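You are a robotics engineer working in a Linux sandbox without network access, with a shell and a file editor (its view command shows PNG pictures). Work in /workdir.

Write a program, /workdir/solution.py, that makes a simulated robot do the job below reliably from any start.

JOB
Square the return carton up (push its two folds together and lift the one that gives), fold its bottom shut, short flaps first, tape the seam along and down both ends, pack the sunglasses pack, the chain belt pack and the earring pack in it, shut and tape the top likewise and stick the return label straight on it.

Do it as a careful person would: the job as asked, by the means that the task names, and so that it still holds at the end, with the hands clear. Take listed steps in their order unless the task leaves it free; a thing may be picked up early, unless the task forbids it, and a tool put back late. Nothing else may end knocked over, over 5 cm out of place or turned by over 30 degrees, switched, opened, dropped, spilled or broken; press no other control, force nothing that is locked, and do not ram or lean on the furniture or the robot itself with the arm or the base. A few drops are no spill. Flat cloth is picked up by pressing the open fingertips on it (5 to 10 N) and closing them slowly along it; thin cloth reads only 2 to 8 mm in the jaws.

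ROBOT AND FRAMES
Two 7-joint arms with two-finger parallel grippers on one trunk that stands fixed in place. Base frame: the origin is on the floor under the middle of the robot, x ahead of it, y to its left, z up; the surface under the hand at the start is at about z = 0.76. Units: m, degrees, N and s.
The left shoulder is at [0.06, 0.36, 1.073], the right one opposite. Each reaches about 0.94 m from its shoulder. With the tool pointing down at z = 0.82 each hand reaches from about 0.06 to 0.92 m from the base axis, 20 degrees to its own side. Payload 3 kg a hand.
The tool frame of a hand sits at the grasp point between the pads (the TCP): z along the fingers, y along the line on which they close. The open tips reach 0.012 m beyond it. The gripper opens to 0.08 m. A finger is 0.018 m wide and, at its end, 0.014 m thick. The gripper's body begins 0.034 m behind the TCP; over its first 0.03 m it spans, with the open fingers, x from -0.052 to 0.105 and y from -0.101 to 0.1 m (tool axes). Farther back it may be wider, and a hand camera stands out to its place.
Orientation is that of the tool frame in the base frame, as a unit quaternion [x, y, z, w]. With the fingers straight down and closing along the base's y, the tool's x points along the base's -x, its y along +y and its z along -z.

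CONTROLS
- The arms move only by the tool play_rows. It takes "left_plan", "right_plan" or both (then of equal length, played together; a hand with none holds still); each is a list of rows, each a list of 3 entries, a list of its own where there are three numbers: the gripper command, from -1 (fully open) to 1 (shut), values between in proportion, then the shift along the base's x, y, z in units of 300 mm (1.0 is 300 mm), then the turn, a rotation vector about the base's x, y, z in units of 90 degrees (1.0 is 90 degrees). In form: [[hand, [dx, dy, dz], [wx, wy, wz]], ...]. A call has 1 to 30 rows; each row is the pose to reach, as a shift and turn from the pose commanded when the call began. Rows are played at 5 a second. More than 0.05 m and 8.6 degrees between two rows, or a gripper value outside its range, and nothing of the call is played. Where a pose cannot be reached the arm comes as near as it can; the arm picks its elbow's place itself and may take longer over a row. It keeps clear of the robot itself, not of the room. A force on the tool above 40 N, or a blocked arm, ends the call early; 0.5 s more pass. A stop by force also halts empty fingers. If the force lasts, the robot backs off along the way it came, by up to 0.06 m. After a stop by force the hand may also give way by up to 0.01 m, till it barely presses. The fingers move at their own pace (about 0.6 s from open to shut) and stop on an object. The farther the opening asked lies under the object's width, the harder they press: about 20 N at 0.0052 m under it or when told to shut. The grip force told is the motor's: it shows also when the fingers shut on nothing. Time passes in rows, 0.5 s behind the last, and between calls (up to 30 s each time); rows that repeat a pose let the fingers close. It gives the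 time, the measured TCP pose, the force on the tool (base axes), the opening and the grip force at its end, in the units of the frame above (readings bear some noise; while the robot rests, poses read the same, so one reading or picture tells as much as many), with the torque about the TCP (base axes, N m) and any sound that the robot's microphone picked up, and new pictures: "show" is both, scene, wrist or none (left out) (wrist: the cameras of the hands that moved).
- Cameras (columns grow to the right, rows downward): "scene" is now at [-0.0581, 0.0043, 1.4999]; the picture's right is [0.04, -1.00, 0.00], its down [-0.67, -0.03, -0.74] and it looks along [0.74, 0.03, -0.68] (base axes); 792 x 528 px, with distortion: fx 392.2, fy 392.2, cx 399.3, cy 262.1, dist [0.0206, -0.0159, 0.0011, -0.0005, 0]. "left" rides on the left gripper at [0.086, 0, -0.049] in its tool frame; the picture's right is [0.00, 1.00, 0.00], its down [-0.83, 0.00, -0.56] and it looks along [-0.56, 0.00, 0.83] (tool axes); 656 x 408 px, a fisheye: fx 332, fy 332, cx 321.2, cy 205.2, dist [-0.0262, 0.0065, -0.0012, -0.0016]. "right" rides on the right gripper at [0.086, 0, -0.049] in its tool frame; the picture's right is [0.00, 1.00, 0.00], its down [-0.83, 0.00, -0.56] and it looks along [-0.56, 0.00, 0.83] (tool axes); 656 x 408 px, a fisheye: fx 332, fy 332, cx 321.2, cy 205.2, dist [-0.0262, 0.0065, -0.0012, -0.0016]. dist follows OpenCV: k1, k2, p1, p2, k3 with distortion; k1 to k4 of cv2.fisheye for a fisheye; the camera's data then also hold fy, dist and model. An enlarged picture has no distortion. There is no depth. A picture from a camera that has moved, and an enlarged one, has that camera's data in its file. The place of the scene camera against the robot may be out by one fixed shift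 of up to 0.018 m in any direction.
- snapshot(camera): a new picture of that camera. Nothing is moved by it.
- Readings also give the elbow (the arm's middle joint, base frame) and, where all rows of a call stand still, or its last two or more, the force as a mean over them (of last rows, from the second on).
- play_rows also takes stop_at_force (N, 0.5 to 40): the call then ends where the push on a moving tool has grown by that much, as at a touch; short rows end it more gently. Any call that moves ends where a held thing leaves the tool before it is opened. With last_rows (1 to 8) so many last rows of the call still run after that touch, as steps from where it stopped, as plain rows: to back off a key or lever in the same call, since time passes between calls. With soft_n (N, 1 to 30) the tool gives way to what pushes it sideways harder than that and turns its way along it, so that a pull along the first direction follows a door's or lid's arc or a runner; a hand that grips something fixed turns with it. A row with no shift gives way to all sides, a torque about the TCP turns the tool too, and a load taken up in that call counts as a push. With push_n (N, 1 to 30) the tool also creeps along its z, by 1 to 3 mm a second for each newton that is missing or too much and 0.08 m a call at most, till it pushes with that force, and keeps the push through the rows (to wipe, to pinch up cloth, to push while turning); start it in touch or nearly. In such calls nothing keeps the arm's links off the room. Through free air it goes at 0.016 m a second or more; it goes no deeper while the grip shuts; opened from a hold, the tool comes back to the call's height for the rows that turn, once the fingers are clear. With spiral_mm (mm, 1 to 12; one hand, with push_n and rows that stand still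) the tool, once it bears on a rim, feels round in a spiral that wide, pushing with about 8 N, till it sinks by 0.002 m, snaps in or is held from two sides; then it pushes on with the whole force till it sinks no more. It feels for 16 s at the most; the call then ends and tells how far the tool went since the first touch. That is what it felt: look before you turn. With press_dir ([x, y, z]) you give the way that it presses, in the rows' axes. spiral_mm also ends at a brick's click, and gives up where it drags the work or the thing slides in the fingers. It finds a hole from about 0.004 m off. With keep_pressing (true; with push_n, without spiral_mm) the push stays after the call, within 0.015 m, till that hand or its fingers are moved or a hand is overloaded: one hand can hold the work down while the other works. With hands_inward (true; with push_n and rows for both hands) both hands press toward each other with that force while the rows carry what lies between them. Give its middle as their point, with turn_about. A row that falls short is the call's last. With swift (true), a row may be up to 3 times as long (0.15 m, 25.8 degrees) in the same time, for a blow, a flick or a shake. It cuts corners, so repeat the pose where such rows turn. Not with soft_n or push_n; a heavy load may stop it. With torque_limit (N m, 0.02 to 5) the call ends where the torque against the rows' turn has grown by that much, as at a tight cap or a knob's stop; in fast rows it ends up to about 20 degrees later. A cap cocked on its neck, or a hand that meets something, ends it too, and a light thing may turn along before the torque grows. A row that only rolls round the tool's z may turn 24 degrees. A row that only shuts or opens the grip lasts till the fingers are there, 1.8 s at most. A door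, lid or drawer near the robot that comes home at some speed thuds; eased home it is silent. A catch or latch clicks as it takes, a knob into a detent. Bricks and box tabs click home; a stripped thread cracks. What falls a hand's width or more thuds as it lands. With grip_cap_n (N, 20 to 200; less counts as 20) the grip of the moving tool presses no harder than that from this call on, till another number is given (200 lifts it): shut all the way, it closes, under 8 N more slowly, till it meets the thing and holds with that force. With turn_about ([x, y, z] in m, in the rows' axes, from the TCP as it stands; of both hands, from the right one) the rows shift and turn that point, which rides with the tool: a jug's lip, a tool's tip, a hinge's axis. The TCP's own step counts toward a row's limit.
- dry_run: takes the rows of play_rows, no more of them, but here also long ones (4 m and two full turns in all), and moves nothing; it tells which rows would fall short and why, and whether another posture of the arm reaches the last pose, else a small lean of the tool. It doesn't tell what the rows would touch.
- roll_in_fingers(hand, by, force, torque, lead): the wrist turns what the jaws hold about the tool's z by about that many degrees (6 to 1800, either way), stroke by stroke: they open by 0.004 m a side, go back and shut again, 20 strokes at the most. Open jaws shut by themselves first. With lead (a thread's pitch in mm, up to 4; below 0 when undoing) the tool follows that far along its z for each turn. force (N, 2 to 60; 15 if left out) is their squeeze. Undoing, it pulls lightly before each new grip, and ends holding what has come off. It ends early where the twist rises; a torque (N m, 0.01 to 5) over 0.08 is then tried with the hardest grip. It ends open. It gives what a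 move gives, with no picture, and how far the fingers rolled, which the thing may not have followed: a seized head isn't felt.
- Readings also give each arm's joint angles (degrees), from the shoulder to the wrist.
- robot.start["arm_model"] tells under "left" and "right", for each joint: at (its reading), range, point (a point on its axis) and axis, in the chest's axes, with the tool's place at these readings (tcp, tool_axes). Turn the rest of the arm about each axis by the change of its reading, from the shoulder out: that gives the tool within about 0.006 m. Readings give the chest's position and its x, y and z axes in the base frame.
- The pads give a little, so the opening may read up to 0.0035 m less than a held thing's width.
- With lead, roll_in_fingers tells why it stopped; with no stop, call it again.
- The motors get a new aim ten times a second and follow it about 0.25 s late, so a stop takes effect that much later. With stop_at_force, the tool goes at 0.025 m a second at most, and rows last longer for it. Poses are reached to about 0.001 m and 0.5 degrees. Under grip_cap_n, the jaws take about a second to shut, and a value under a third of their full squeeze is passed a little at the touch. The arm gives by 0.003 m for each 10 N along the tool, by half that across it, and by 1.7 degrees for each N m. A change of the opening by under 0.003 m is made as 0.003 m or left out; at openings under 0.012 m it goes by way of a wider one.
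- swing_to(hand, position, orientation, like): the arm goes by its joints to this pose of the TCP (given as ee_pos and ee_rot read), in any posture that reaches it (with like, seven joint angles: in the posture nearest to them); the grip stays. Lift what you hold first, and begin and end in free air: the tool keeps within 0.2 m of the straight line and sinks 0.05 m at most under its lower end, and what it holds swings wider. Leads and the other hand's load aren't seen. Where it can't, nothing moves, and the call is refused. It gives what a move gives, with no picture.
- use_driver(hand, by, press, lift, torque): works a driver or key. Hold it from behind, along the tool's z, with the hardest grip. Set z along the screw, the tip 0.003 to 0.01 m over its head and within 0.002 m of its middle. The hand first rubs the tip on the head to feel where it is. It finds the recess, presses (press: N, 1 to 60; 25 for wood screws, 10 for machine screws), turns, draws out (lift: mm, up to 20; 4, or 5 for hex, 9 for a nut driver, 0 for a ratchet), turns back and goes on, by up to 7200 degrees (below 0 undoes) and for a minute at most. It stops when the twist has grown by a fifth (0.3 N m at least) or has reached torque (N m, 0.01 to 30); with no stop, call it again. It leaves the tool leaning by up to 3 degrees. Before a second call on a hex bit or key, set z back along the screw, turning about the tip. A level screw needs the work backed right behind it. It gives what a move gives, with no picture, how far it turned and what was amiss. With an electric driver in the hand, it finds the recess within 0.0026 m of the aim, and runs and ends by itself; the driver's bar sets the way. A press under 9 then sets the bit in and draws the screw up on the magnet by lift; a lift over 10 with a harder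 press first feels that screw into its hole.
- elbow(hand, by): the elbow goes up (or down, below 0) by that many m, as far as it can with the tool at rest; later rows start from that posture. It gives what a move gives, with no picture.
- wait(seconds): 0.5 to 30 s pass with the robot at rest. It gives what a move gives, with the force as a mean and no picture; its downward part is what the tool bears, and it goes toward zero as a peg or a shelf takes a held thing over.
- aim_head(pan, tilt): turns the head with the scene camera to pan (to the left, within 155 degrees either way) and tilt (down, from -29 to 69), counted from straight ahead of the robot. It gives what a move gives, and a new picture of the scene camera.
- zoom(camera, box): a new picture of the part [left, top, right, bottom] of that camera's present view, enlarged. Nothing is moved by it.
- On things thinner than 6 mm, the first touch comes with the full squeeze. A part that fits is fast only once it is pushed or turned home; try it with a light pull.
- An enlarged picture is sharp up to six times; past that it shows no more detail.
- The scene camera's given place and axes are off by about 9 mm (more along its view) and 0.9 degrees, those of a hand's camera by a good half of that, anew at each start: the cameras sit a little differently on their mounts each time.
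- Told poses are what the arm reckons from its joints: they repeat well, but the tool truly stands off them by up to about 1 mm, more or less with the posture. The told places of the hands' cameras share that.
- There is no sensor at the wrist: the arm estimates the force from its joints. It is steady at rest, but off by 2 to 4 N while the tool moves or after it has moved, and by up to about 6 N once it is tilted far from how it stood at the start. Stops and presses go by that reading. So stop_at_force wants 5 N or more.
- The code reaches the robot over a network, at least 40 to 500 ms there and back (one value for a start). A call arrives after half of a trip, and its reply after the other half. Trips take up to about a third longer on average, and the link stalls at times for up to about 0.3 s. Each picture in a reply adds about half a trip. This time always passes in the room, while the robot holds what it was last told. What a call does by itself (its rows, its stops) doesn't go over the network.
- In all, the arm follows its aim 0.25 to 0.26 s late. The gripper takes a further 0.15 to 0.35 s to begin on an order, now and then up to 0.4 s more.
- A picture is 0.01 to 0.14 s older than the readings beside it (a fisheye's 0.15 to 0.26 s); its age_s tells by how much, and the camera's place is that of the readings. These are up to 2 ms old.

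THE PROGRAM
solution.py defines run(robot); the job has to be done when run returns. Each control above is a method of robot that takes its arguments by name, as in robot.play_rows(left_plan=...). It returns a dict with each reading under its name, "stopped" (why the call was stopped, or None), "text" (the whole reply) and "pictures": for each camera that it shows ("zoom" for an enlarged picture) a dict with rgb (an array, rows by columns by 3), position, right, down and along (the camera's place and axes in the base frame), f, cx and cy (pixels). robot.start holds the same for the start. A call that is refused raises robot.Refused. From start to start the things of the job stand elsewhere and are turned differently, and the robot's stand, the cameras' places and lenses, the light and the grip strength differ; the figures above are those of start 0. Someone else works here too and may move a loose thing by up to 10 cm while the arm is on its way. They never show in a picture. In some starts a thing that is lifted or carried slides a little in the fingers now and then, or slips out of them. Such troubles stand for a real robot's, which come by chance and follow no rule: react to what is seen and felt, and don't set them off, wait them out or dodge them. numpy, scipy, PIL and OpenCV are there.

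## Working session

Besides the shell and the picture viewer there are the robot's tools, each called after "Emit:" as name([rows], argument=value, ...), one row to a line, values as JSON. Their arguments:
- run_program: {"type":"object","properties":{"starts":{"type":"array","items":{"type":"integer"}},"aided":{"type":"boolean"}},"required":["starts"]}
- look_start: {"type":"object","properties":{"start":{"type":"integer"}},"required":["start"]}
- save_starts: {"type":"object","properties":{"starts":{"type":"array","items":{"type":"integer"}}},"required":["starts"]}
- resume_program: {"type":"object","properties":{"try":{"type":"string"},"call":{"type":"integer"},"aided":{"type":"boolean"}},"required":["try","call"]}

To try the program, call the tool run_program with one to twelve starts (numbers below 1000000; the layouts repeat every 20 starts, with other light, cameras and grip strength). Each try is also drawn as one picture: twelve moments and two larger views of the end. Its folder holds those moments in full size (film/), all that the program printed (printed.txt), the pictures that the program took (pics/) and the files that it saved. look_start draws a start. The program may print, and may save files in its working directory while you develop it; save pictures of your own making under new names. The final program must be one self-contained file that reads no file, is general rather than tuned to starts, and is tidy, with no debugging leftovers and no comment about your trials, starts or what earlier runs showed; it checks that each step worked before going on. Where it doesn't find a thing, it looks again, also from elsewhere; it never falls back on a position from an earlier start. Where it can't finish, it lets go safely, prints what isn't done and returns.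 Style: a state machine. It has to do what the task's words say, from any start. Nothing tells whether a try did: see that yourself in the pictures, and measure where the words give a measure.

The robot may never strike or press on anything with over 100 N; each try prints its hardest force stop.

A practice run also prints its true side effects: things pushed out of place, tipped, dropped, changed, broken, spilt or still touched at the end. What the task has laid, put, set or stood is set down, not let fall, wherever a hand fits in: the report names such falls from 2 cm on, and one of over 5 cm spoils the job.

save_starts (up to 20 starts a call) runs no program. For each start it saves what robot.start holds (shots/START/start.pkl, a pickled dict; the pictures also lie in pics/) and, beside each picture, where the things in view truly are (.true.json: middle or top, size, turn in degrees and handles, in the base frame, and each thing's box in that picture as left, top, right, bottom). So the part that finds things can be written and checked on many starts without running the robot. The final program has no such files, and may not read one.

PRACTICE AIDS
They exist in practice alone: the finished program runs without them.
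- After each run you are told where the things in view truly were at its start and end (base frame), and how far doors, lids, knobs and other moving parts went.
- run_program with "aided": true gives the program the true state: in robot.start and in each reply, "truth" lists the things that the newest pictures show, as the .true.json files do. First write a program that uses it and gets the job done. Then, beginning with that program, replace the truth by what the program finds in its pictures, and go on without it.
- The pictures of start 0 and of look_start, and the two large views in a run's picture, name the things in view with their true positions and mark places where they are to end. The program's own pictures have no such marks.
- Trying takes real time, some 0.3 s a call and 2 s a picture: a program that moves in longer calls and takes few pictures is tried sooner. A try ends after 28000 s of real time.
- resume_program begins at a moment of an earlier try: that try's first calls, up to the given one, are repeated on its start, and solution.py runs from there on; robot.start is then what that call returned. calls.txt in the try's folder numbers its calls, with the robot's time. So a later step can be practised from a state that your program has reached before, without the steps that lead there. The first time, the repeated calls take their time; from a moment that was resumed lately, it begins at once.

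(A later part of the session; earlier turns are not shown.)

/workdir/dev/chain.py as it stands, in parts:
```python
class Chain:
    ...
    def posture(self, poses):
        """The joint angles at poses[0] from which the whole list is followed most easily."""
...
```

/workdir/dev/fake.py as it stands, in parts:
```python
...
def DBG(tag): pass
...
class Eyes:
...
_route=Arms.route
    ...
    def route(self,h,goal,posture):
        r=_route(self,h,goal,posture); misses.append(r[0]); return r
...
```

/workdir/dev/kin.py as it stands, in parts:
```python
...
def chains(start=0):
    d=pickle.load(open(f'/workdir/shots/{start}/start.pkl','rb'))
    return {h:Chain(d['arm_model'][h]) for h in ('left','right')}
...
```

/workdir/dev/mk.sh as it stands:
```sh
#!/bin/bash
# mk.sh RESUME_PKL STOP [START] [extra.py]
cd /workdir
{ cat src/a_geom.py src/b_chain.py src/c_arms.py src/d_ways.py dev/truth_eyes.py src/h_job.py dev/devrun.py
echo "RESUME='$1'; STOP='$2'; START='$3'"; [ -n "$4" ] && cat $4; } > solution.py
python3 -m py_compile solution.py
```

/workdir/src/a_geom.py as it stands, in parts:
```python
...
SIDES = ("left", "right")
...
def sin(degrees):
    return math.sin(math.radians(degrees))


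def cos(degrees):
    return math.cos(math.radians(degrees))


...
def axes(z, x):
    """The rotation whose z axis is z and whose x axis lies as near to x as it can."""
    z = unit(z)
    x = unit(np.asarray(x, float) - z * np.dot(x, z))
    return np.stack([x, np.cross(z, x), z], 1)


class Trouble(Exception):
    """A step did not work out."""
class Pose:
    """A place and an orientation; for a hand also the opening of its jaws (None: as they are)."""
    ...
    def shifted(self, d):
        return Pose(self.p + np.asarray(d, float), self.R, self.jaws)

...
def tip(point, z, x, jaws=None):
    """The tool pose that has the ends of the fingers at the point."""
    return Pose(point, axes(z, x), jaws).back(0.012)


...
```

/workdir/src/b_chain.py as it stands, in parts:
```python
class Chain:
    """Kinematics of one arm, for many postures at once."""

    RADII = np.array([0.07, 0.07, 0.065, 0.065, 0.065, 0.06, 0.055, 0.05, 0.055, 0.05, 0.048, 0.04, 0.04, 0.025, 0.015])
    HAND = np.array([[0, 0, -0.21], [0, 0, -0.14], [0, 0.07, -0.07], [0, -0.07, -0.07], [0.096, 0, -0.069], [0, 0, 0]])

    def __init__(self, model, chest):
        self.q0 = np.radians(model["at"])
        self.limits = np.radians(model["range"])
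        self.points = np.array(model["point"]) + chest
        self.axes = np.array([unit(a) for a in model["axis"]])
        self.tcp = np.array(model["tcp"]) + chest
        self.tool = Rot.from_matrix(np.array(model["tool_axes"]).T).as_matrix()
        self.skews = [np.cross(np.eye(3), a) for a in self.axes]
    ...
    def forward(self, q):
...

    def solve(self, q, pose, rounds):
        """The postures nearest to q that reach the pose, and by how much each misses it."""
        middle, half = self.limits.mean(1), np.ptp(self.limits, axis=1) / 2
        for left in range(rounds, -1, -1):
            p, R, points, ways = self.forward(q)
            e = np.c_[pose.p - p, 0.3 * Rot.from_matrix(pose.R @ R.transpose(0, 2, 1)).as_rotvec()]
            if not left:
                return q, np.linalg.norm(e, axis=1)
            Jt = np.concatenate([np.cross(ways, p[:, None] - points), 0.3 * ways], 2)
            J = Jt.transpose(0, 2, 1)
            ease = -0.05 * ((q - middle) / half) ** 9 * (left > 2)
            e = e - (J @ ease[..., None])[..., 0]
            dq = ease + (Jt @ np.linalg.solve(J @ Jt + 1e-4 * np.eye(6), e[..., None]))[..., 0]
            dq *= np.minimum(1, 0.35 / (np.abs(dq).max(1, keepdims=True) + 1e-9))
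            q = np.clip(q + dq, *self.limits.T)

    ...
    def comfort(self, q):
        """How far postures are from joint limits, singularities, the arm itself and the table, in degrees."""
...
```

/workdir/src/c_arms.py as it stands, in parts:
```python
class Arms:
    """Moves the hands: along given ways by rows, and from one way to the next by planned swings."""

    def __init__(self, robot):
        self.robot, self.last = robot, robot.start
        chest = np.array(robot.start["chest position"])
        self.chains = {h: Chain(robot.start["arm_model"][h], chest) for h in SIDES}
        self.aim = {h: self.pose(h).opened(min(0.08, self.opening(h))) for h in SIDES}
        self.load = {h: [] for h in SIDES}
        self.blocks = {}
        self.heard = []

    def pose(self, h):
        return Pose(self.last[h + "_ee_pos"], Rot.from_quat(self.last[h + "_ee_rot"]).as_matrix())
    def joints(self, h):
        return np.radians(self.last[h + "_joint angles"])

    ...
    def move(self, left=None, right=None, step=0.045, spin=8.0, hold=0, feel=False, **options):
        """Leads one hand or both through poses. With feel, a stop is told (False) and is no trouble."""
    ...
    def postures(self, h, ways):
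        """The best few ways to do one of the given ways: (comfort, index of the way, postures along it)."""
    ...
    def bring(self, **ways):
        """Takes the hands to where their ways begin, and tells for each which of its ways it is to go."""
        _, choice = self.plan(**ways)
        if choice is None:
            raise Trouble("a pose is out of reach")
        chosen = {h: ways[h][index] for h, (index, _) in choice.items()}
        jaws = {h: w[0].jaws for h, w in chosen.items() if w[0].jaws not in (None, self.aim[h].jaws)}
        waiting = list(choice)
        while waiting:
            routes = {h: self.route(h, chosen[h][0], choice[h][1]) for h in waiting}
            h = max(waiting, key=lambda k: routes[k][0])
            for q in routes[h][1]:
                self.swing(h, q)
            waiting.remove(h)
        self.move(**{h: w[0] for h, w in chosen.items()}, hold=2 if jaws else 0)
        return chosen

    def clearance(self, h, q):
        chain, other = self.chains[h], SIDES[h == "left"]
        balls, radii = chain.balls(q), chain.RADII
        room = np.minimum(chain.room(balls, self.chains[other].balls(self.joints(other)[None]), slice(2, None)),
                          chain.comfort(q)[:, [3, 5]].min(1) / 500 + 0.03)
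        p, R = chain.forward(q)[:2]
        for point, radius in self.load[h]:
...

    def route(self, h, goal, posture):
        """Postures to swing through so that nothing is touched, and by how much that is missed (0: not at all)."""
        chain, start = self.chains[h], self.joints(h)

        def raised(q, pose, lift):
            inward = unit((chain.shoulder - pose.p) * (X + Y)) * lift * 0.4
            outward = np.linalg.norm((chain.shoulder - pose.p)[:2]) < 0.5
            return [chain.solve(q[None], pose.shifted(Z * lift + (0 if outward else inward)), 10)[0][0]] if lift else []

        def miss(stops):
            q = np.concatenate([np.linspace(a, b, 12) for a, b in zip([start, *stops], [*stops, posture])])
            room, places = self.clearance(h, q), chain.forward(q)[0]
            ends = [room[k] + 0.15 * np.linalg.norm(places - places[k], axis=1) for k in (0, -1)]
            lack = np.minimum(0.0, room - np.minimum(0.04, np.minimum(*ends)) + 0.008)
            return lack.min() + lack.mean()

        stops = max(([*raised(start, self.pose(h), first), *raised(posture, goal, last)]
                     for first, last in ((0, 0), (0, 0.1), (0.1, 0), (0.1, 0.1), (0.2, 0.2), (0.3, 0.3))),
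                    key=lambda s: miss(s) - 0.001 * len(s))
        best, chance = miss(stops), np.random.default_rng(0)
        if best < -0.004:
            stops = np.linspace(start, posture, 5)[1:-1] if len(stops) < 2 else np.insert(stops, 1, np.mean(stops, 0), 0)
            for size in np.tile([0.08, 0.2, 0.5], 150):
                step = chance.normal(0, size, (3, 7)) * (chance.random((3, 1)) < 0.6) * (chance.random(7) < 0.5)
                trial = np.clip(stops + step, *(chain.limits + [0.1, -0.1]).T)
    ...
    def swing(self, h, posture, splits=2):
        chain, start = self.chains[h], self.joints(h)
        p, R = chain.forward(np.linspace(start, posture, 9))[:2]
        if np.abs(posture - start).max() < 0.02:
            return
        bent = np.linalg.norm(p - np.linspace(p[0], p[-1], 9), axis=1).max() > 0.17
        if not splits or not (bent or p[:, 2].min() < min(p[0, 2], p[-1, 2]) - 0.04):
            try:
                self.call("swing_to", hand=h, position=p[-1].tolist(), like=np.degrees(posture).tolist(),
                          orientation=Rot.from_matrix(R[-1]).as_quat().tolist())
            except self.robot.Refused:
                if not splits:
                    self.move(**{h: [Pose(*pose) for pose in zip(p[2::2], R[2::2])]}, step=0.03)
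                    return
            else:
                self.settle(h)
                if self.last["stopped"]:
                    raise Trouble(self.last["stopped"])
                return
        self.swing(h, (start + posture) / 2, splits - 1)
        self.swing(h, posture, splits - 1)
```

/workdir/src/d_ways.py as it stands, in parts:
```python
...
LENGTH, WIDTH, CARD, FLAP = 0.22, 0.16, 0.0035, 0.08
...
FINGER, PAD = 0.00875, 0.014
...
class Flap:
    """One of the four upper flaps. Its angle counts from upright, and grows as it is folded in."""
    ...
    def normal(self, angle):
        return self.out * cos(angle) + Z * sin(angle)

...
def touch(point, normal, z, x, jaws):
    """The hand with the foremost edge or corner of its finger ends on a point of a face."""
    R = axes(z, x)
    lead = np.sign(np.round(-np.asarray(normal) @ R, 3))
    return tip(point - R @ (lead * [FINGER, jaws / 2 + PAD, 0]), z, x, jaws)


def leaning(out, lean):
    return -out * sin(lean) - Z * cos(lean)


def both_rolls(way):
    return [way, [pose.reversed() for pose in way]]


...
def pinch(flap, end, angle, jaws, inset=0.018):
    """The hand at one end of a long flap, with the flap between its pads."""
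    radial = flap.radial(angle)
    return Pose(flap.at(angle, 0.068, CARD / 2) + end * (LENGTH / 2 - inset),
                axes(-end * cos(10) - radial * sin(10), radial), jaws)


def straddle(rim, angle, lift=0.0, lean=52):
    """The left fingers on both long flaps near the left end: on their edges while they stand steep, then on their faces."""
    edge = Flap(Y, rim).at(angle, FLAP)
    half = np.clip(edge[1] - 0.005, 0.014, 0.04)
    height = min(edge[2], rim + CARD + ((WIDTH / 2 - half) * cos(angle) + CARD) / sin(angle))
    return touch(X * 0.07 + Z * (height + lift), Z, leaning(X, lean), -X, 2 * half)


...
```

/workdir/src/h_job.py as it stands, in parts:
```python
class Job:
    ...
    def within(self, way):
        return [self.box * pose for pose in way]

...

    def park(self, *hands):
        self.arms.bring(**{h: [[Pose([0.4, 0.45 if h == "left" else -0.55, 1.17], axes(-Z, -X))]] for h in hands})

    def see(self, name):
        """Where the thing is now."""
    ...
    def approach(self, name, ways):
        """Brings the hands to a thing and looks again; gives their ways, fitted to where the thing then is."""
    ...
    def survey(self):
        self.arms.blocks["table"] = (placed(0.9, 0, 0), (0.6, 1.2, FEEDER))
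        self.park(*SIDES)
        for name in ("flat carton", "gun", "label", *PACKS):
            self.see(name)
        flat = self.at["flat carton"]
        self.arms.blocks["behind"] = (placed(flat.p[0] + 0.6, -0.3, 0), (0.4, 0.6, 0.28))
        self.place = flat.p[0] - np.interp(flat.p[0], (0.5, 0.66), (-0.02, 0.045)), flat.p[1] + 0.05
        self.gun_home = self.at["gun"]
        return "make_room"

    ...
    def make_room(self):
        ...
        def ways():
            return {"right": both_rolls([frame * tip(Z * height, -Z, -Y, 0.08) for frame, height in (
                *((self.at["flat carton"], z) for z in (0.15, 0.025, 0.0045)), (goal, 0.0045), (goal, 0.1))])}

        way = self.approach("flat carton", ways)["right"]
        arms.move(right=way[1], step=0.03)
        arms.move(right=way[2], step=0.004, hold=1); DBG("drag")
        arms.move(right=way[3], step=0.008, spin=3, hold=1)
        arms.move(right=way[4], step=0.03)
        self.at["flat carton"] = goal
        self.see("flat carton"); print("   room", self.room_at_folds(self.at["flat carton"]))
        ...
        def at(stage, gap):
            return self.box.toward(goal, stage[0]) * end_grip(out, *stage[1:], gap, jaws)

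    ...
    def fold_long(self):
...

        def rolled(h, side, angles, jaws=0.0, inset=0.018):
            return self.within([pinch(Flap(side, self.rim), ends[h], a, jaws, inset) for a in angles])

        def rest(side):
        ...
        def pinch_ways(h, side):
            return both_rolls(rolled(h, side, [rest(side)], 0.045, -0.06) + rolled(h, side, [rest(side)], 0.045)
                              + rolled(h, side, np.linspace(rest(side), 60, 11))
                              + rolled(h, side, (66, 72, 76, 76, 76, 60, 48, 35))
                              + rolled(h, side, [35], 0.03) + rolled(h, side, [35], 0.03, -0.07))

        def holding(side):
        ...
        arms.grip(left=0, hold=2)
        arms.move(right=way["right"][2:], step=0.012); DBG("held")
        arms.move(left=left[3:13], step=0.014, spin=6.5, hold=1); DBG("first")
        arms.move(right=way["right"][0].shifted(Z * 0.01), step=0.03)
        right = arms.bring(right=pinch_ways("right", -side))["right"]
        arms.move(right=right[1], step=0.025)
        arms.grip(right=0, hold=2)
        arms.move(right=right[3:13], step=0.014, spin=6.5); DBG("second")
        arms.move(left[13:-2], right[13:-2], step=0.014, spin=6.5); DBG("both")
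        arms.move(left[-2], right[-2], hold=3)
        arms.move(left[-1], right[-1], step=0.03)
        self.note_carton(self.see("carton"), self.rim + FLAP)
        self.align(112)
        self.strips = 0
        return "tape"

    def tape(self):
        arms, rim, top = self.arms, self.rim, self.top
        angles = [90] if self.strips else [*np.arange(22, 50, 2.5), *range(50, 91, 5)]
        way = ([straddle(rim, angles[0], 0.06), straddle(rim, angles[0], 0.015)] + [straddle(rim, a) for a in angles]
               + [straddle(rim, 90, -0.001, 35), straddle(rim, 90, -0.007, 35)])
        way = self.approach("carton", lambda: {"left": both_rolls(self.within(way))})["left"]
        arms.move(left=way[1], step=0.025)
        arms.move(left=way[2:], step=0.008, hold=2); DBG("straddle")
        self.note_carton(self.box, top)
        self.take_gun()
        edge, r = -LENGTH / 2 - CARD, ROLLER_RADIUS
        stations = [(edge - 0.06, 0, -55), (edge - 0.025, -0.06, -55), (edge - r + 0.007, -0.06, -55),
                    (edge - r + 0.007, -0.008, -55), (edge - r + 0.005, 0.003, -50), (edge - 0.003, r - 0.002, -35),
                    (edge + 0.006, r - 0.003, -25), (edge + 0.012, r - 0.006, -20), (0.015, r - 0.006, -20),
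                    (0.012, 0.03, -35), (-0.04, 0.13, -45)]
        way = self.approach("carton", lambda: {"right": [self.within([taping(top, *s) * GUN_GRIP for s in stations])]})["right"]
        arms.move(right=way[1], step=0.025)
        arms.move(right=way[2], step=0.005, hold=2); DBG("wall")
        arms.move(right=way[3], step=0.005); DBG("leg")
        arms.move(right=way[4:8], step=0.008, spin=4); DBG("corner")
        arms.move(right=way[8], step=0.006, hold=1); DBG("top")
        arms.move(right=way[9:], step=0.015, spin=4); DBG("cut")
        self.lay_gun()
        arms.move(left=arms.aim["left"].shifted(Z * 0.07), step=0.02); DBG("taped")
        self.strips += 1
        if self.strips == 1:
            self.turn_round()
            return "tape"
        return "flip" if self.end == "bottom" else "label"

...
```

```bash
cd /workdir && cat dev/devrun.py dev/fake.py dev/study10.py; cat dev/cam.py dev/truth.py dev/mont.py; ls runs | tail -8; cat runs/040_start4/log.txt | tail -60
```

```text
import pickle, time as _time, traceback
_T0 = _time.time()
_LOG = open('log.txt', 'w', buffering=1); _print = print
def print(*a, **k):
    k.pop('file', None); _print(*a, file=_LOG, **k)
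def DBG(tag):
    r = JOB.arms.last
    f = lambda v, n=1: '[' + ' '.join(f'{a:.{n}f}' for a in v) + ']'
    print(f"  {tag} t={r['time']}", *(f"| {h[0]} F{f(r[h+'_ft_force'])} o{r[h+'_opening']*1000:.1f}" for h in SIDES), *JOB.arms.heard)
    JOB.arms.heard.clear()
    if SEE == 'all' or tag in SEE: see(tag)
    if tag in HOOK: HOOK[tag]()
SEE = ()
def short(T):
    d = {k.replace(' flap','').replace('bottom','b').replace('top','t').replace(' wall','W').replace('left','L').replace('right','R').replace('front','F').replace('back','B').replace(' ',''): t['now'] for k, t in T.items() if 'now' in t}
    return ' '.join(f'{k}={d[k]:.0f}' for k in sorted(d) if abs(d[k]) > 2.5 and k not in ('BW', 'RW'))
def see(tag, half=0.24, at=None):
    A = JOB.arms; pic = A.robot.start0['scene']
    P = (JOB.box * [0, 0, JOB.top - 0.02] if 'carton' in JOB.at else JOB.at['flat carton'].p) if at is None else at
    c = np.array([pic['right'], pic['down'], pic['along']]) @ (P - pic['position'])
    u, v = pic['cx'] + pic['f'] * c[0] / c[2], pic['cy'] + pic['f'] * c[1] / c[2]; s = half / c[2] * pic['f']
    r = A.robot.zoom(camera='scene', box=[int(max(0, u - s)), int(max(0, v - s * .66)), int(min(792, u + s)), int(min(528, v + s * .66))])
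    import PIL.Image; PIL.Image.fromarray(r['pictures']['zoom']['rgb']).save(f'see_{A.robot.n:03d}_{tag}.png')
    T = {t['name'].replace('return carton ', ''): t for t in r.get('truth') or []}
    out = ''
    if 'return carton' in T and 'carton' in JOB.at:
        c = T['return carton']; out += f"front {np.round((JOB.box.inv() * c['centre']) * 1000)} yaw {wrap(c['yaw'] - JOB.box.yaw, 180):.0f} tilt {c['tilt']} " + short(T)
    if 'blue tape gun' in T and A.load['right']:
        g = T['blue tape gun']; G = A.pose('right') * GUN_GRIP.inv()
        out += f" gun off {np.round(G.inv() * g['centre'] * 1000)} yaw {g['yaw']} vs {G.yaw:.0f}"
    print('     ', out)
def look_pose(cam, target, up):
    a = unit(np.array(target) - np.array(cam)); d = -np.array(up, float); d = unit(d - a * (d @ a))
    R = np.stack([np.cross(d, a), d, a], 1) @ np.array([[0, 1, 0], [-0.827, 0, -0.5622], [-0.5622, 0, 0.827]])
    return Pose(np.array(cam) - R @ np.array([0.086, 0, -0.049]), R)
def handlook(h, cam, target, tag):
    A = JOB.arms; A.bring(**{h: [[look_pose(cam, target, u)] for u in (Z, -Z)]})
    r = A.robot.zoom(camera=h, box=[148, 84, 508, 324])
    import PIL.Image; PIL.Image.fromarray(r['pictures']['zoom']['rgb']).save(f'see_{A.robot.n:03d}_{tag}.png')
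HOOK = {}
class Counted:
    def __init__(self, robot, n): self.r, self.n, self.start, self.Refused = robot, n, robot.start, robot.Refused
    def __getattr__(self, k):
        def f(**kw):
            self.n += 1
            r = getattr(self.r, k)(**kw)
            ex = [l for l in r['text'].split('\n') if l and not l.startswith(('time', 'left_', 'right_', 'chest', 'head', 'left joints', 'right joints', 'stops so', 'stopped in', 'heard', 'picture'))]
            if ex and k in ('play_rows', 'swing_to'): print('   !', self.n, k, ' '.join(ex)[:200])
            return r
        return f
_plan = Arms.bring
def _bring(self, **ways):
    ease = self.plan(**ways)[0]
    if ease < 10: print('   low ease', list(ways), round(ease))
    return _plan(self, **ways)
def dump(job, state, n):
    d = {k: v for k, v in job.__dict__.items() if k not in ('arms', 'eyes')}
    a = {k: job.arms.__dict__[k] for k in ('aim', 'load', 'blocks')}
    e = {k: v for k, v in job.eyes.__dict__.items() if k not in ('arms',)}
    class P(pickle.Pickler):
        def persistent_id(self, o): return (type(o).__name__, o.__dict__) if type(o).__module__ == Pose.__module__ and not isinstance(o, type) and hasattr(o, '__dict__') and not callable(o) else None
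    with open(f'state_{n}.pkl', 'wb') as f: P(f).dump((state, d, a, e, job.arms.robot.start0))
def undump(path):
    class U(pickle.Unpickler):
        def persistent_load(self, pid):
            o = object.__new__(globals()[pid[0]]); o.__dict__.update(pid[1]); return o
    return U(open(path, 'rb')).load()
def run(robot):
    global JOB
    state, n = 'survey', 0
    if RESUME:
        state, d, a, e, start0 = undump(RESUME); n = int(RESUME.split('_')[-1][:-4])
    else:
        start0 = {k: robot.start[k] for k in ('arm_model', 'chest position')}
    if 'scene' not in start0: start0['scene'] = {k: v for k, v in (robot.start if not RESUME else robot.snapshot(camera='scene'))['pictures']['scene'].items() if k != 'rgb'}; n += bool(RESUME)
    R = Counted(robot, n); R.start0 = start0; R.start = {**robot.start, **start0}
    job = JOB = Job(R)
    if RESUME:
        job.__dict__.update(d); job.arms.__dict__.update(a); job.eyes.__dict__.update(e); job.at = job.eyes.at
    state = START or state
    while state:
        print(f"== {state} call {R.n} t={job.arms.last['time']} rt={_time.time()-_T0:.0f}")
        if state == STOP and R.n > n + 1: dump(job, state, R.n); break
        dump(job, state, R.n)
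        try: state = getattr(job, state)()
        except Exception:
            traceback.print_exc(limit=-3, file=_LOG); _print('FAILED in', state, job.end, repr(__import__('sys').exc_info()[1])[:150]); DBG('failed'); break
"""kinematic dry run of the whole job on a layout"""
import sys,pickle,os,time
sys.path.insert(0,'/workdir/dev')
from truth import things
os.chdir('/tmp')
src=''.join(open('/workdir/'+f).read() for f in ('src/a_geom.py','src/b_chain.py','src/c_arms.py','src/d_ways.py','src/h_job.py'))
exec(src)
def DBG(tag): pass
class Fake:
    class Refused(Exception): pass
    def __init__(s,n):
        s.start=pickle.load(open(f'/workdir/shots/{n}/start.pkl','rb')); s.r=dict(s.start); s.r['text']=''
        s.C={h:Chain(s.start['arm_model'][h],np.array([0,0,1.073])) for h in SIDES}
        s.q={h:np.radians(s.start[h+'_joint angles']) for h in SIDES}; s.t=0; s.low=(99,''); s.n=0; s.cmd={}
        s.out()
        for h in SIDES: s.cmd[h]=s.pose(h)
        s.start={**s.start,**s.r}
    def pose(s,h):
        p,R=s.C[h].forward(s.q[h][None])[:2]; return Pose(p[0],R[0])
    def out(s):
        s.r=dict(s.r); s.n+=1
        for h in SIDES:
            P=s.pose(h); s.r[h+'_ee_pos']=P.p; s.r[h+'_ee_rot']=Rot.from_matrix(P.R).as_quat(); s.r[h+'_joint angles']=np.degrees(s.q[h])
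        s.r['time']=s.t
        return s.r
    def check(s):
        for h in SIDES:
            c=s.C[h].comfort(s.q[h][None])[0]; s.low=min(s.low,(c.min(),h[0]+'J64stb'[c.argmin()]))
        b=[s.C[h].balls(s.q[h][None]) for h in SIDES]
        s.low=min(s.low,(10+400*s.C['left'].room(*b,slice(2,None),slice(2,None))[0],'arms'))
    def play_rows(s,left_plan=None,right_plan=None,**k):
        plans={h:p for h,p in zip(SIDES,(left_plan,right_plan)) if p}; c0=dict(s.cmd)
        for i in range(len(next(iter(plans.values())))):
            for h,p in plans.items():
                s.cmd[h]=Pose(c0[h].p+0.3*np.array(p[i][1]),Rot.from_rotvec(np.array(p[i][2])*math.pi/2).as_matrix()@c0[h].R)
                s.q[h]=s.C[h].solve(s.q[h][None],s.cmd[h],3)[0][0]
            s.check(); s.t+=0.2
        s.t+=0.9
        return s.out()
    def swing_to(s,hand,position,orientation,like):
        s.t+=1.5+np.abs(np.radians(like)-s.q[hand]).max()/0.9
        s.q[hand]=np.radians(like); s.cmd[hand]=s.pose(hand); return s.out()
class Eyes:
    def __init__(s,arms): s.T=things(N); s.at={}
    def flaps(s): return dict(left=-48,right=-48,near=-36,far=-36)
    def look(s,name):
        if name in s.at: return True
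        if name=='flat carton': c=s.T['return carton']; b=placed(*(np.array(c['centre'])+0.08*heading(c['yaw']))[:2],c['yaw'])
        elif name=='gun': g=s.T.get('blue tape gun') or dict(centre=s.at['flat carton'].p+[0.06,-0.31,0],yaw=12); b=placed(*g['centre'][:2],g['yaw'],TABLE+GUN_HEIGHT)
        elif name=='label': p=s.T['return label']; b=placed(*p['centre'][:2],p['yaw']+90,TABLE+FEEDER)
        else: p=s.T[name+' pack']; b=placed(*p['centre'][:2],p['yaw']+90)
        s.at[name]=b; return True
_route=Arms.route
def one(n):
    global N; N=n; R=Fake(n); job=Job(R); state='survey'; o=[]; import builtins,io,contextlib
    misses=[]
    def route(self,h,goal,posture):
        r=_route(self,h,goal,posture); misses.append(r[0]); return r
    Arms.route=route
    buf=io.StringIO(); t0=time.time()
    with contextlib.redirect_stdout(buf):
      while state:
        R.low=(99,''); s0=state; misses.clear()
        try: state=getattr(job,state)()
        except Trouble as e: o.append(f'{s0} FAIL {e}'); break
        if R.low[0]<int(os.environ.get('LOW',12)) or min(misses,default=0)<-0.01: o.append(f'{s0}{job.end[0]} {R.low[0]:.0f}{R.low[1]}'+(f' m{min(misses)*100:.0f}' if min(misses,default=0)<-0.01 else ''))
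    return f'{n:2d} t={R.t:.0f} n={R.n} cpu={time.time()-t0:.0f} '+' | '.join(o)+' '+buf.getvalue().replace('\n',';').replace('pack ','')
if __name__=='__main__':
    import multiprocessing as mp
    with mp.Pool(2) as p:
        for l in p.imap(one,[int(a) for a in sys.argv[1:]] or range(20)): print(l,flush=True)
import sys,pickle
sys.path.insert(0,'/workdir/dev')
from truth import things
exec(''.join(open('/workdir/src/'+f).read() for f in ('a_geom.py','b_chain.py','c_arms.py','d_ways.py')))
np.set_printoptions(linewidth=200,suppress=True,precision=2)
def setup(n):
    s=pickle.load(open(f'/workdir/shots/{n}/start.pkl','rb'))
    class R: start=s
    T=things(n); c=T['return carton']
    return Arms(R),placed(*(np.array(c['centre'])+0.08*heading(c['yaw']))[:2],c['yaw']),T
if __name__=='__main__':
  for n in (4,17,3,0):
    A,flat,T=setup(n)
    for yaw in (-95,-115):
        stand=placed(flat.p[0]-0.01,flat.p[1]+0.05,yaw)
        way=squaring_way('left',flat,stand)+[standing_fold('left',stand,130,0.135)]
        f=A.postures('left',both_rolls(way))
        print(n,yaw,len(f))
        if f:
            b=max(f,key=lambda f:f[1]); ch=A.chains['left']; tr=b[3]
            for k in (0,len(tr)//2,-4,-1): print('  ',b[2],np.degrees(tr[k]).round(),ch.comfort(tr[[k]])[0].round(),ch.balls(tr[[k]])[0,4])
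import numpy as np, json, cv2
from PIL import Image
def load(path):
    d=json.load(open(path[:-4]+'.json')); d['rgb']=np.array(Image.open(path).convert('RGB')); return d
def rays(pic,uv):
    uv=np.array(uv,float).reshape(-1,1,2)
    K=np.array([[pic['f'],0,pic['cx']],[0,pic.get('fy',pic['f']),pic['cy']],[0,0,1]])
    m=pic.get('model')
    if m=='fisheye': n=cv2.fisheye.undistortPoints(uv,K,np.array(pic['dist'],float))
    else: n=cv2.undistortPoints(uv,K,np.array(pic['dist'],float) if m else None)
    n=n.reshape(-1,2)
    return n[:,:1]*np.array(pic['right'])+n[:,1:]*np.array(pic['down'])+np.array(pic['along'])
def onz(pic,uv,z):
    r=rays(pic,uv); p=np.array(pic['position']); return p+r*((z-p[2])/r[:,2])[:,None]
def proj(pic,P):
    P=np.array(P,float).reshape(-1,3)-np.array(pic['position'])
    c=P@np.array([pic['right'],pic['down'],pic['along']]).T
    K=np.array([[pic['f'],0,pic['cx']],[0,pic.get('fy',pic['f']),pic['cy']],[0,0,1]])
    m=pic.get('model')
    if m=='fisheye': return cv2.fisheye.projectPoints(c.reshape(-1,1,3),np.zeros(3),np.zeros(3),K,np.array(pic['dist'],float))[0].reshape(-1,2)
    return cv2.projectPoints(c,np.zeros(3),np.zeros(3),K,np.array(pic['dist'],float) if m else None)[0].reshape(-1,2)
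def ortho(pic,origin,ex,ey,w,h,res):
    u,v=np.meshgrid((np.arange(int(w/res))+.5)*res-w/2,h/2-(np.arange(int(h/res))+.5)*res)
    P=np.array(origin)+u[...,None]*np.array(ex)+v[...,None]*np.array(ey)
    uv=proj(pic,P.reshape(-1,3)).reshape(*u.shape,2).astype(np.float32)
    return cv2.remap(pic['rgb'],uv[...,0],uv[...,1],cv2.INTER_LINEAR)
def grid(im,w,h,res,step=2):
    im=im.copy()
    for k in range(-40,41,step):
        x=int((k*0.01+w/2)/res)
        if 0<=x<im.shape[1]: im[:,x]=(im[:,x]*0.4+np.array([0,150,0])).astype(np.uint8); cv2.putText(im,str(k),(x+2,12),0,0.4,(0,255,0))
        y=int((h/2-k*0.01)/res)
        if 0<=y<im.shape[0]: im[y]=(im[y]*0.4+np.array([0,150,0])).astype(np.uint8); cv2.putText(im,str(k),(2,y-2),0,0.4,(0,255,0))
    return im
import json,glob,numpy as np
def things(s):
    T={}
    for f in sorted(glob.glob(f'/workdir/shots/{s}/pics/*.true.json')):
        for t in json.load(open(f))['things']: T.setdefault(t['name'],t)
    return T
import sys
from PIL import Image, ImageDraw
def mont(files,out,cols=2,w=792):
    ims=[]
    for f in files:
        im=Image.open(f).convert('RGB'); s=w/im.width
        im=im.resize((w,int(im.height*s)),Image.LANCZOS)
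        d=ImageDraw.Draw(im); t=f.split('/')[-1][:-4]; d.rectangle([0,0,7*len(t),12],fill=(0,0,0)); d.text((1,0),t,fill=(255,255,0)); ims.append(im)
    h=max(i.height for i in ims); rows=(len(ims)+cols-1)//cols
    W=Image.new('RGB',(w*cols,h*rows))
    for i,im in enumerate(ims): W.paste(im,((i%cols)*w,(i//cols)*h))
    W.save(out)
if __name__=='__main__':
    mont(sys.argv[4:],sys.argv[1],int(sys.argv[2]),int(sys.argv[3]))
038_start4
039_start4
040_start0
040_start13
040_start19
040_start3
040_start4
040_start8
== survey call 0 t=0.0 rt=0
    see flat carton [ 0.572 -0.249] -93 tilt 0 
    not seen gun
Traceback (most recent call last):
  File "solution.py", line 1019, in run
    try: state = getattr(job, state)()
                 ~~~~~~~~~~~~~~~~~~~^^
  File "solution.py", line 657, in survey
    self.see(name)
    ~~~~~~~~^^^^^^
  File "solution.py", line 631, in see
    raise Trouble(f"the {name} is not seen")
<run_path>.Trouble: the gun is not seen
  failed t=5.2 | l F[0.1 2.2 -2.9] o80.0 | r F[0.9 1.5 -1.5] o80.0
```

```bash
cd /workdir && python3 - <<'EOF'
import re
def sub(path, old, new):
    s=open(path).read()
    assert s.count(old)==1,(path,old,s.count(old))
    open(path,'w').write(s.replace(old,new))
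# chain: finer hand
sub('src/b_chain.py','''    RADII = np.array([0.07, 0.07, 0.065, 0.065, 0.065, 0.06, 0.055, 0.05, 0.055, 0.05, 0.048, 0.04, 0.04, 0.025, 0.015])
    HAND = np.array([[0, 0, -0.21], [0, 0, -0.14], [0, 0.07, -0.07], [0, -0.07, -0.07], [0.096, 0, -0.069], [0, 0, 0]])
''','''    HAND = np.array([[0, 0, -0.21], [0, 0, -0.14], [0, 0.07, -0.07], [0, -0.07, -0.07], [0, 0, -0.07], [0.096, 0, -0.069],
                     [0, 0.02, -0.01], [0, -0.02, -0.01]])
    RADII = np.array([70, 70, 65, 65, 65, 60, 55, 50, 55, 50, 48, 40, 40, 45, 25, 20, 20]) / 1000
''')
sub('src/c_arms.py','''        waiting = list(choice)
        while waiting:
            routes = {h: self.route(h, chosen[h][0], choice[h][1]) for h in waiting}
            h = max(waiting, key=lambda k: routes[k][0])
            for q in routes[h][1]:
                self.swing(h, q)
            waiting.remove(h)
        self.move(**{h: w[0] for h, w in chosen.items()}, hold=2 if jaws else 0)
        return chosen

    def clearance(self, h, q):
        chain, other = self.chains[h], SIDES[h == "left"]
        balls, radii = chain.balls(q), chain.RADII
        room = np.minimum(chain.room(balls, self.chains[other].balls(self.joints(other)[None]), slice(2, None)),
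                          chain.comfort(q)[:, [3, 5]].min(1) / 500 + 0.03)
''','''        self.go(**{h: posture for h, (_, posture) in choice.items()})
        self.move(**{h: w[0] for h, w in chosen.items()}, hold=2 if jaws else 0)
        return chosen

    def park(self, *hands):
        self.go(**{h: self.PARKED for h in hands})

    def go(self, **postures):
        """Swings the arms to these postures, first the one whose way is free."""
        while postures:
            routes = {h: self.route(h, q) for h, q in postures.items()}
            free = {h: routes[h][0] + min(0, self.apart(h, q[None])[0] - 0.03) for h, q in postures.items()}
            h = max(free, key=free.get)
            other = SIDES[h == "left"]
            if free[h] < -0.025 and other in postures and np.abs(self.joints(other) - self.PARKED).max() > 0.1:
                h, routes[other] = other, self.route(other, self.PARKED)
            else:
                del postures[h]
            for q in routes[h][1]:
                self.swing(h, q)

    def apart(self, h, q):
        """The room between one arm in these postures and the other as it stands."""
        chain, other = self.chains[h], SIDES[h == "left"]
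        return chain.room(chain.balls(q), self.chains[other].balls(self.joints(other)[None]), slice(2, None))

    def clearance(self, h, q):
        chain = self.chains[h]
        balls, radii = chain.balls(q), chain.RADII
        room = np.minimum(self.apart(h, q), chain.comfort(q)[:, [3, 5]].min(1) / 500 + 0.03)
''')
sub('src/c_arms.py','''    def route(self, h, goal, posture):''','''    def route(self, h, posture):''')
sub('src/c_arms.py','''        def raised(q, pose, lift):
''','''        def raised(q, lift):
            pose = chain.pose(q)
''')
sub('src/c_arms.py','''[*raised(start, self.pose(h), first), *raised(posture, goal, last)]''','''[*raised(start, first), *raised(posture, last)]''')
sub('src/c_arms.py','''                if not splits:
                    self.move(''','''                if not splits:
                    if self.apart(h, np.linspace(start, posture, 9)).min() < 0.005:
                        raise Trouble("the arms are in each other's way") from None
                    self.move(''')
sub('src/c_arms.py','''by planned swings."""

''','''by planned swings."""

    PARKED = np.radians([-10, -25, 0, 115, 0, 90, 0])

''')
sub('src/b_chain.py','''    def solve(self, q, pose, rounds):''','''    def pose(self, posture):
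        p, R = self.forward(posture[None])[:2]
        return Pose(p[0], R[0])

    def solve(self, q, pose, rounds):''')
sub('src/h_job.py','''    def park(self, *hands):
        self.arms.bring(**{h: [[Pose([0.4, 0.45 if h == "left" else -0.55, 1.17], axes(-Z, -X))]] for h in hands})

''','')
s=open('src/h_job.py').read().replace('self.park(','self.arms.park('); open('src/h_job.py','w').write(s)
sub('src/h_job.py','''            return {"right": both_rolls([frame * tip(Z * height, -Z, -Y, 0.08) for frame, height in (
                *((self.at["flat carton"], z) for z in (0.15, 0.025, 0.0045)), (goal, 0.0045), (goal, 0.1))])}

        way = self.approach("flat carton", ways)["right"]
        arms.move(right=way[1], step=0.03)
        arms.move(right=way[2], step=0.004, hold=1); DBG("drag")
        arms.move(right=way[3], step=0.008, spin=3, hold=1)
        arms.move(right=way[4], step=0.03)
''','''            stages = (*((self.at["flat carton"], z) for z in (0.15, 0.025, 0.007)), (goal, 0.007), (goal, 0.1))
            return {h: [[frame * tip(0.135 * out + Z * height, leaning(out, 8), -Y, 0.08) for frame, height in stages]]
                    for h, out in zip(SIDES, (-X, X))}

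        way = self.approach("flat carton", ways)
        arms.move(**{h: way[h][1] for h in SIDES}, step=0.03)
        arms.move(**{h: way[h][2] for h in SIDES}, step=0.004, hold=1); DBG("drag")
        arms.move(**{h: way[h][3] for h in SIDES}, step=0.008, spin=3, hold=1); DBG("dragged")
        arms.move(**{h: way[h][4] for h in SIDES}, step=0.03)
''')
sub('src/h_job.py','''frame * tip(0.135 * out + Z * height, leaning(out, 8), -Y, 0.08)''','''frame * tip(0.135 * out + Z * height, -Z, -Y, 0.0)''')
sub('src/d_ways.py','''    """The left fingers on both long flaps near the left end: on their edges while they stand steep, then on their faces."""
    edge = Flap(Y, rim).at(angle, FLAP)
    half = np.clip(edge[1] - 0.005, 0.014, 0.04)
    height = min(edge[2], rim + CARD + ((WIDTH / 2 - half) * cos(angle) + CARD) / sin(angle))
    return touch(X * 0.07 + Z * (height + lift), Z, leaning(X, lean), -X, 2 * half)
''','''    """The left fingers on both long flaps, near the left end."""
    point = Flap(Y, rim).at(angle, 0.066)
    return touch(X * 0.07 + Z * (point[2] + lift), Z, leaning(X, lean), -X, min(0.08, 2 * point[1]))
''')
sub('src/h_job.py','''[*np.arange(22, 50, 2.5), *range(50, 91, 5)]''','''np.linspace(33, 90, 13)''')
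sub('src/h_job.py','''        def rolled(h, side, angles, jaws=0.0, inset=0.018):
            return self.within([pinch(Flap(side, self.rim), ends[h], a, jaws, inset) for a in angles])
''','''        def rolled(h, side, angles, jaws=0.0, inset=0.018, over=0.0):
            flap = Flap(side, self.rim)
            return self.within([pinch(flap, ends[h], a, jaws, inset).shifted(over * flap.normal(a)) for a in angles])
''')
sub('src/h_job.py','''                              + rolled(h, side, [35], 0.03) + rolled(h, side, [35], 0.03, -0.07))
''','''                              + rolled(h, side, [35], 0.03) + rolled(h, side, [35], 0.03, -0.035)
                              + rolled(h, side, [30], 0, -0.035, 0.03) + rolled(h, side, [30], 0, 0.006, 0.03)
                              + rolled(h, side, (35, 45, 55, 65, 75, 83, 88, 88, 88, 70, 50, 35), 0, 0.006, PAD + 0.003)
                              + rolled(h, side, [35], 0, -0.07, 0.03))
''')
sub('src/h_job.py','''        arms.move(left[13:-2], right[13:-2], step=0.014, spin=6.5); DBG("both")
        arms.move(left[-2], right[-2], hold=3)
        arms.move(left[-1], right[-1], step=0.03)
''','''        arms.move(left[13:21], right[13:21], step=0.014, spin=6.5); DBG("both")
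        arms.move(left[21], right[21], hold=3)
        arms.move(left[22:25], right[22:25], step=0.02, hold=1)
        arms.move(left[25:32], right[25:32], step=0.014, spin=6.5, hold=1); DBG("creased")
        arms.move(left[34:], right[34:], step=0.025)
''')
s=open('dev/fake.py').read().replace("def route(self,h,goal,posture):","def route(self,h,posture):").replace("_route(self,h,goal,posture)","_route(self,h,posture)"); open('dev/fake.py','w').write(s)
EOF
export OMP_NUM_THREADS=1; time python3 dev/fake.py 4 0 3 8 13 19
```

```text
 4 t=785 n=322 cpu=14 tapeb 8lJ | tapet 8l6    sunglasses right;   chain belt left;   earring right;
 0 t=800 n=331 cpu=14     room 0.017647026838507593;   sunglasses left;   chain belt left;   earring left;
 3 t=828 n=343 cpu=16 tapeb 5lJ | tapeb 7lJ | tapet 9rJ    room 0.024480567229697256;   sunglasses right;   chain belt right;   earring right;
 8 t=802 n=328 cpu=16 tapeb 3l6 | tapeb 2l6 | tapet 6lJ | tapet 10l6    room 0.021388842773601695;   sunglasses right;   chain belt right;   earring right;
13 t=833 n=342 cpu=15 squareb 27lJ m-1 | tapeb 11lJ | tapet 8r6 | tapet 8r6    room 0.02476946399170035;   sunglasses left;   chain belt left;   earring right;
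19 t=792 n=327 cpu=14     room 0.0248288351883167;   sunglasses right;   chain belt right;   earring right;
real	0m45.320s
user	1m25.199s
sys	0m0.279s
```

```bash
cd /workdir && echo "SEE=('taped','straddle')" > dev/ex.py && dev/mk.sh "" label "" dev/ex.py
```

```text
(no output)
```

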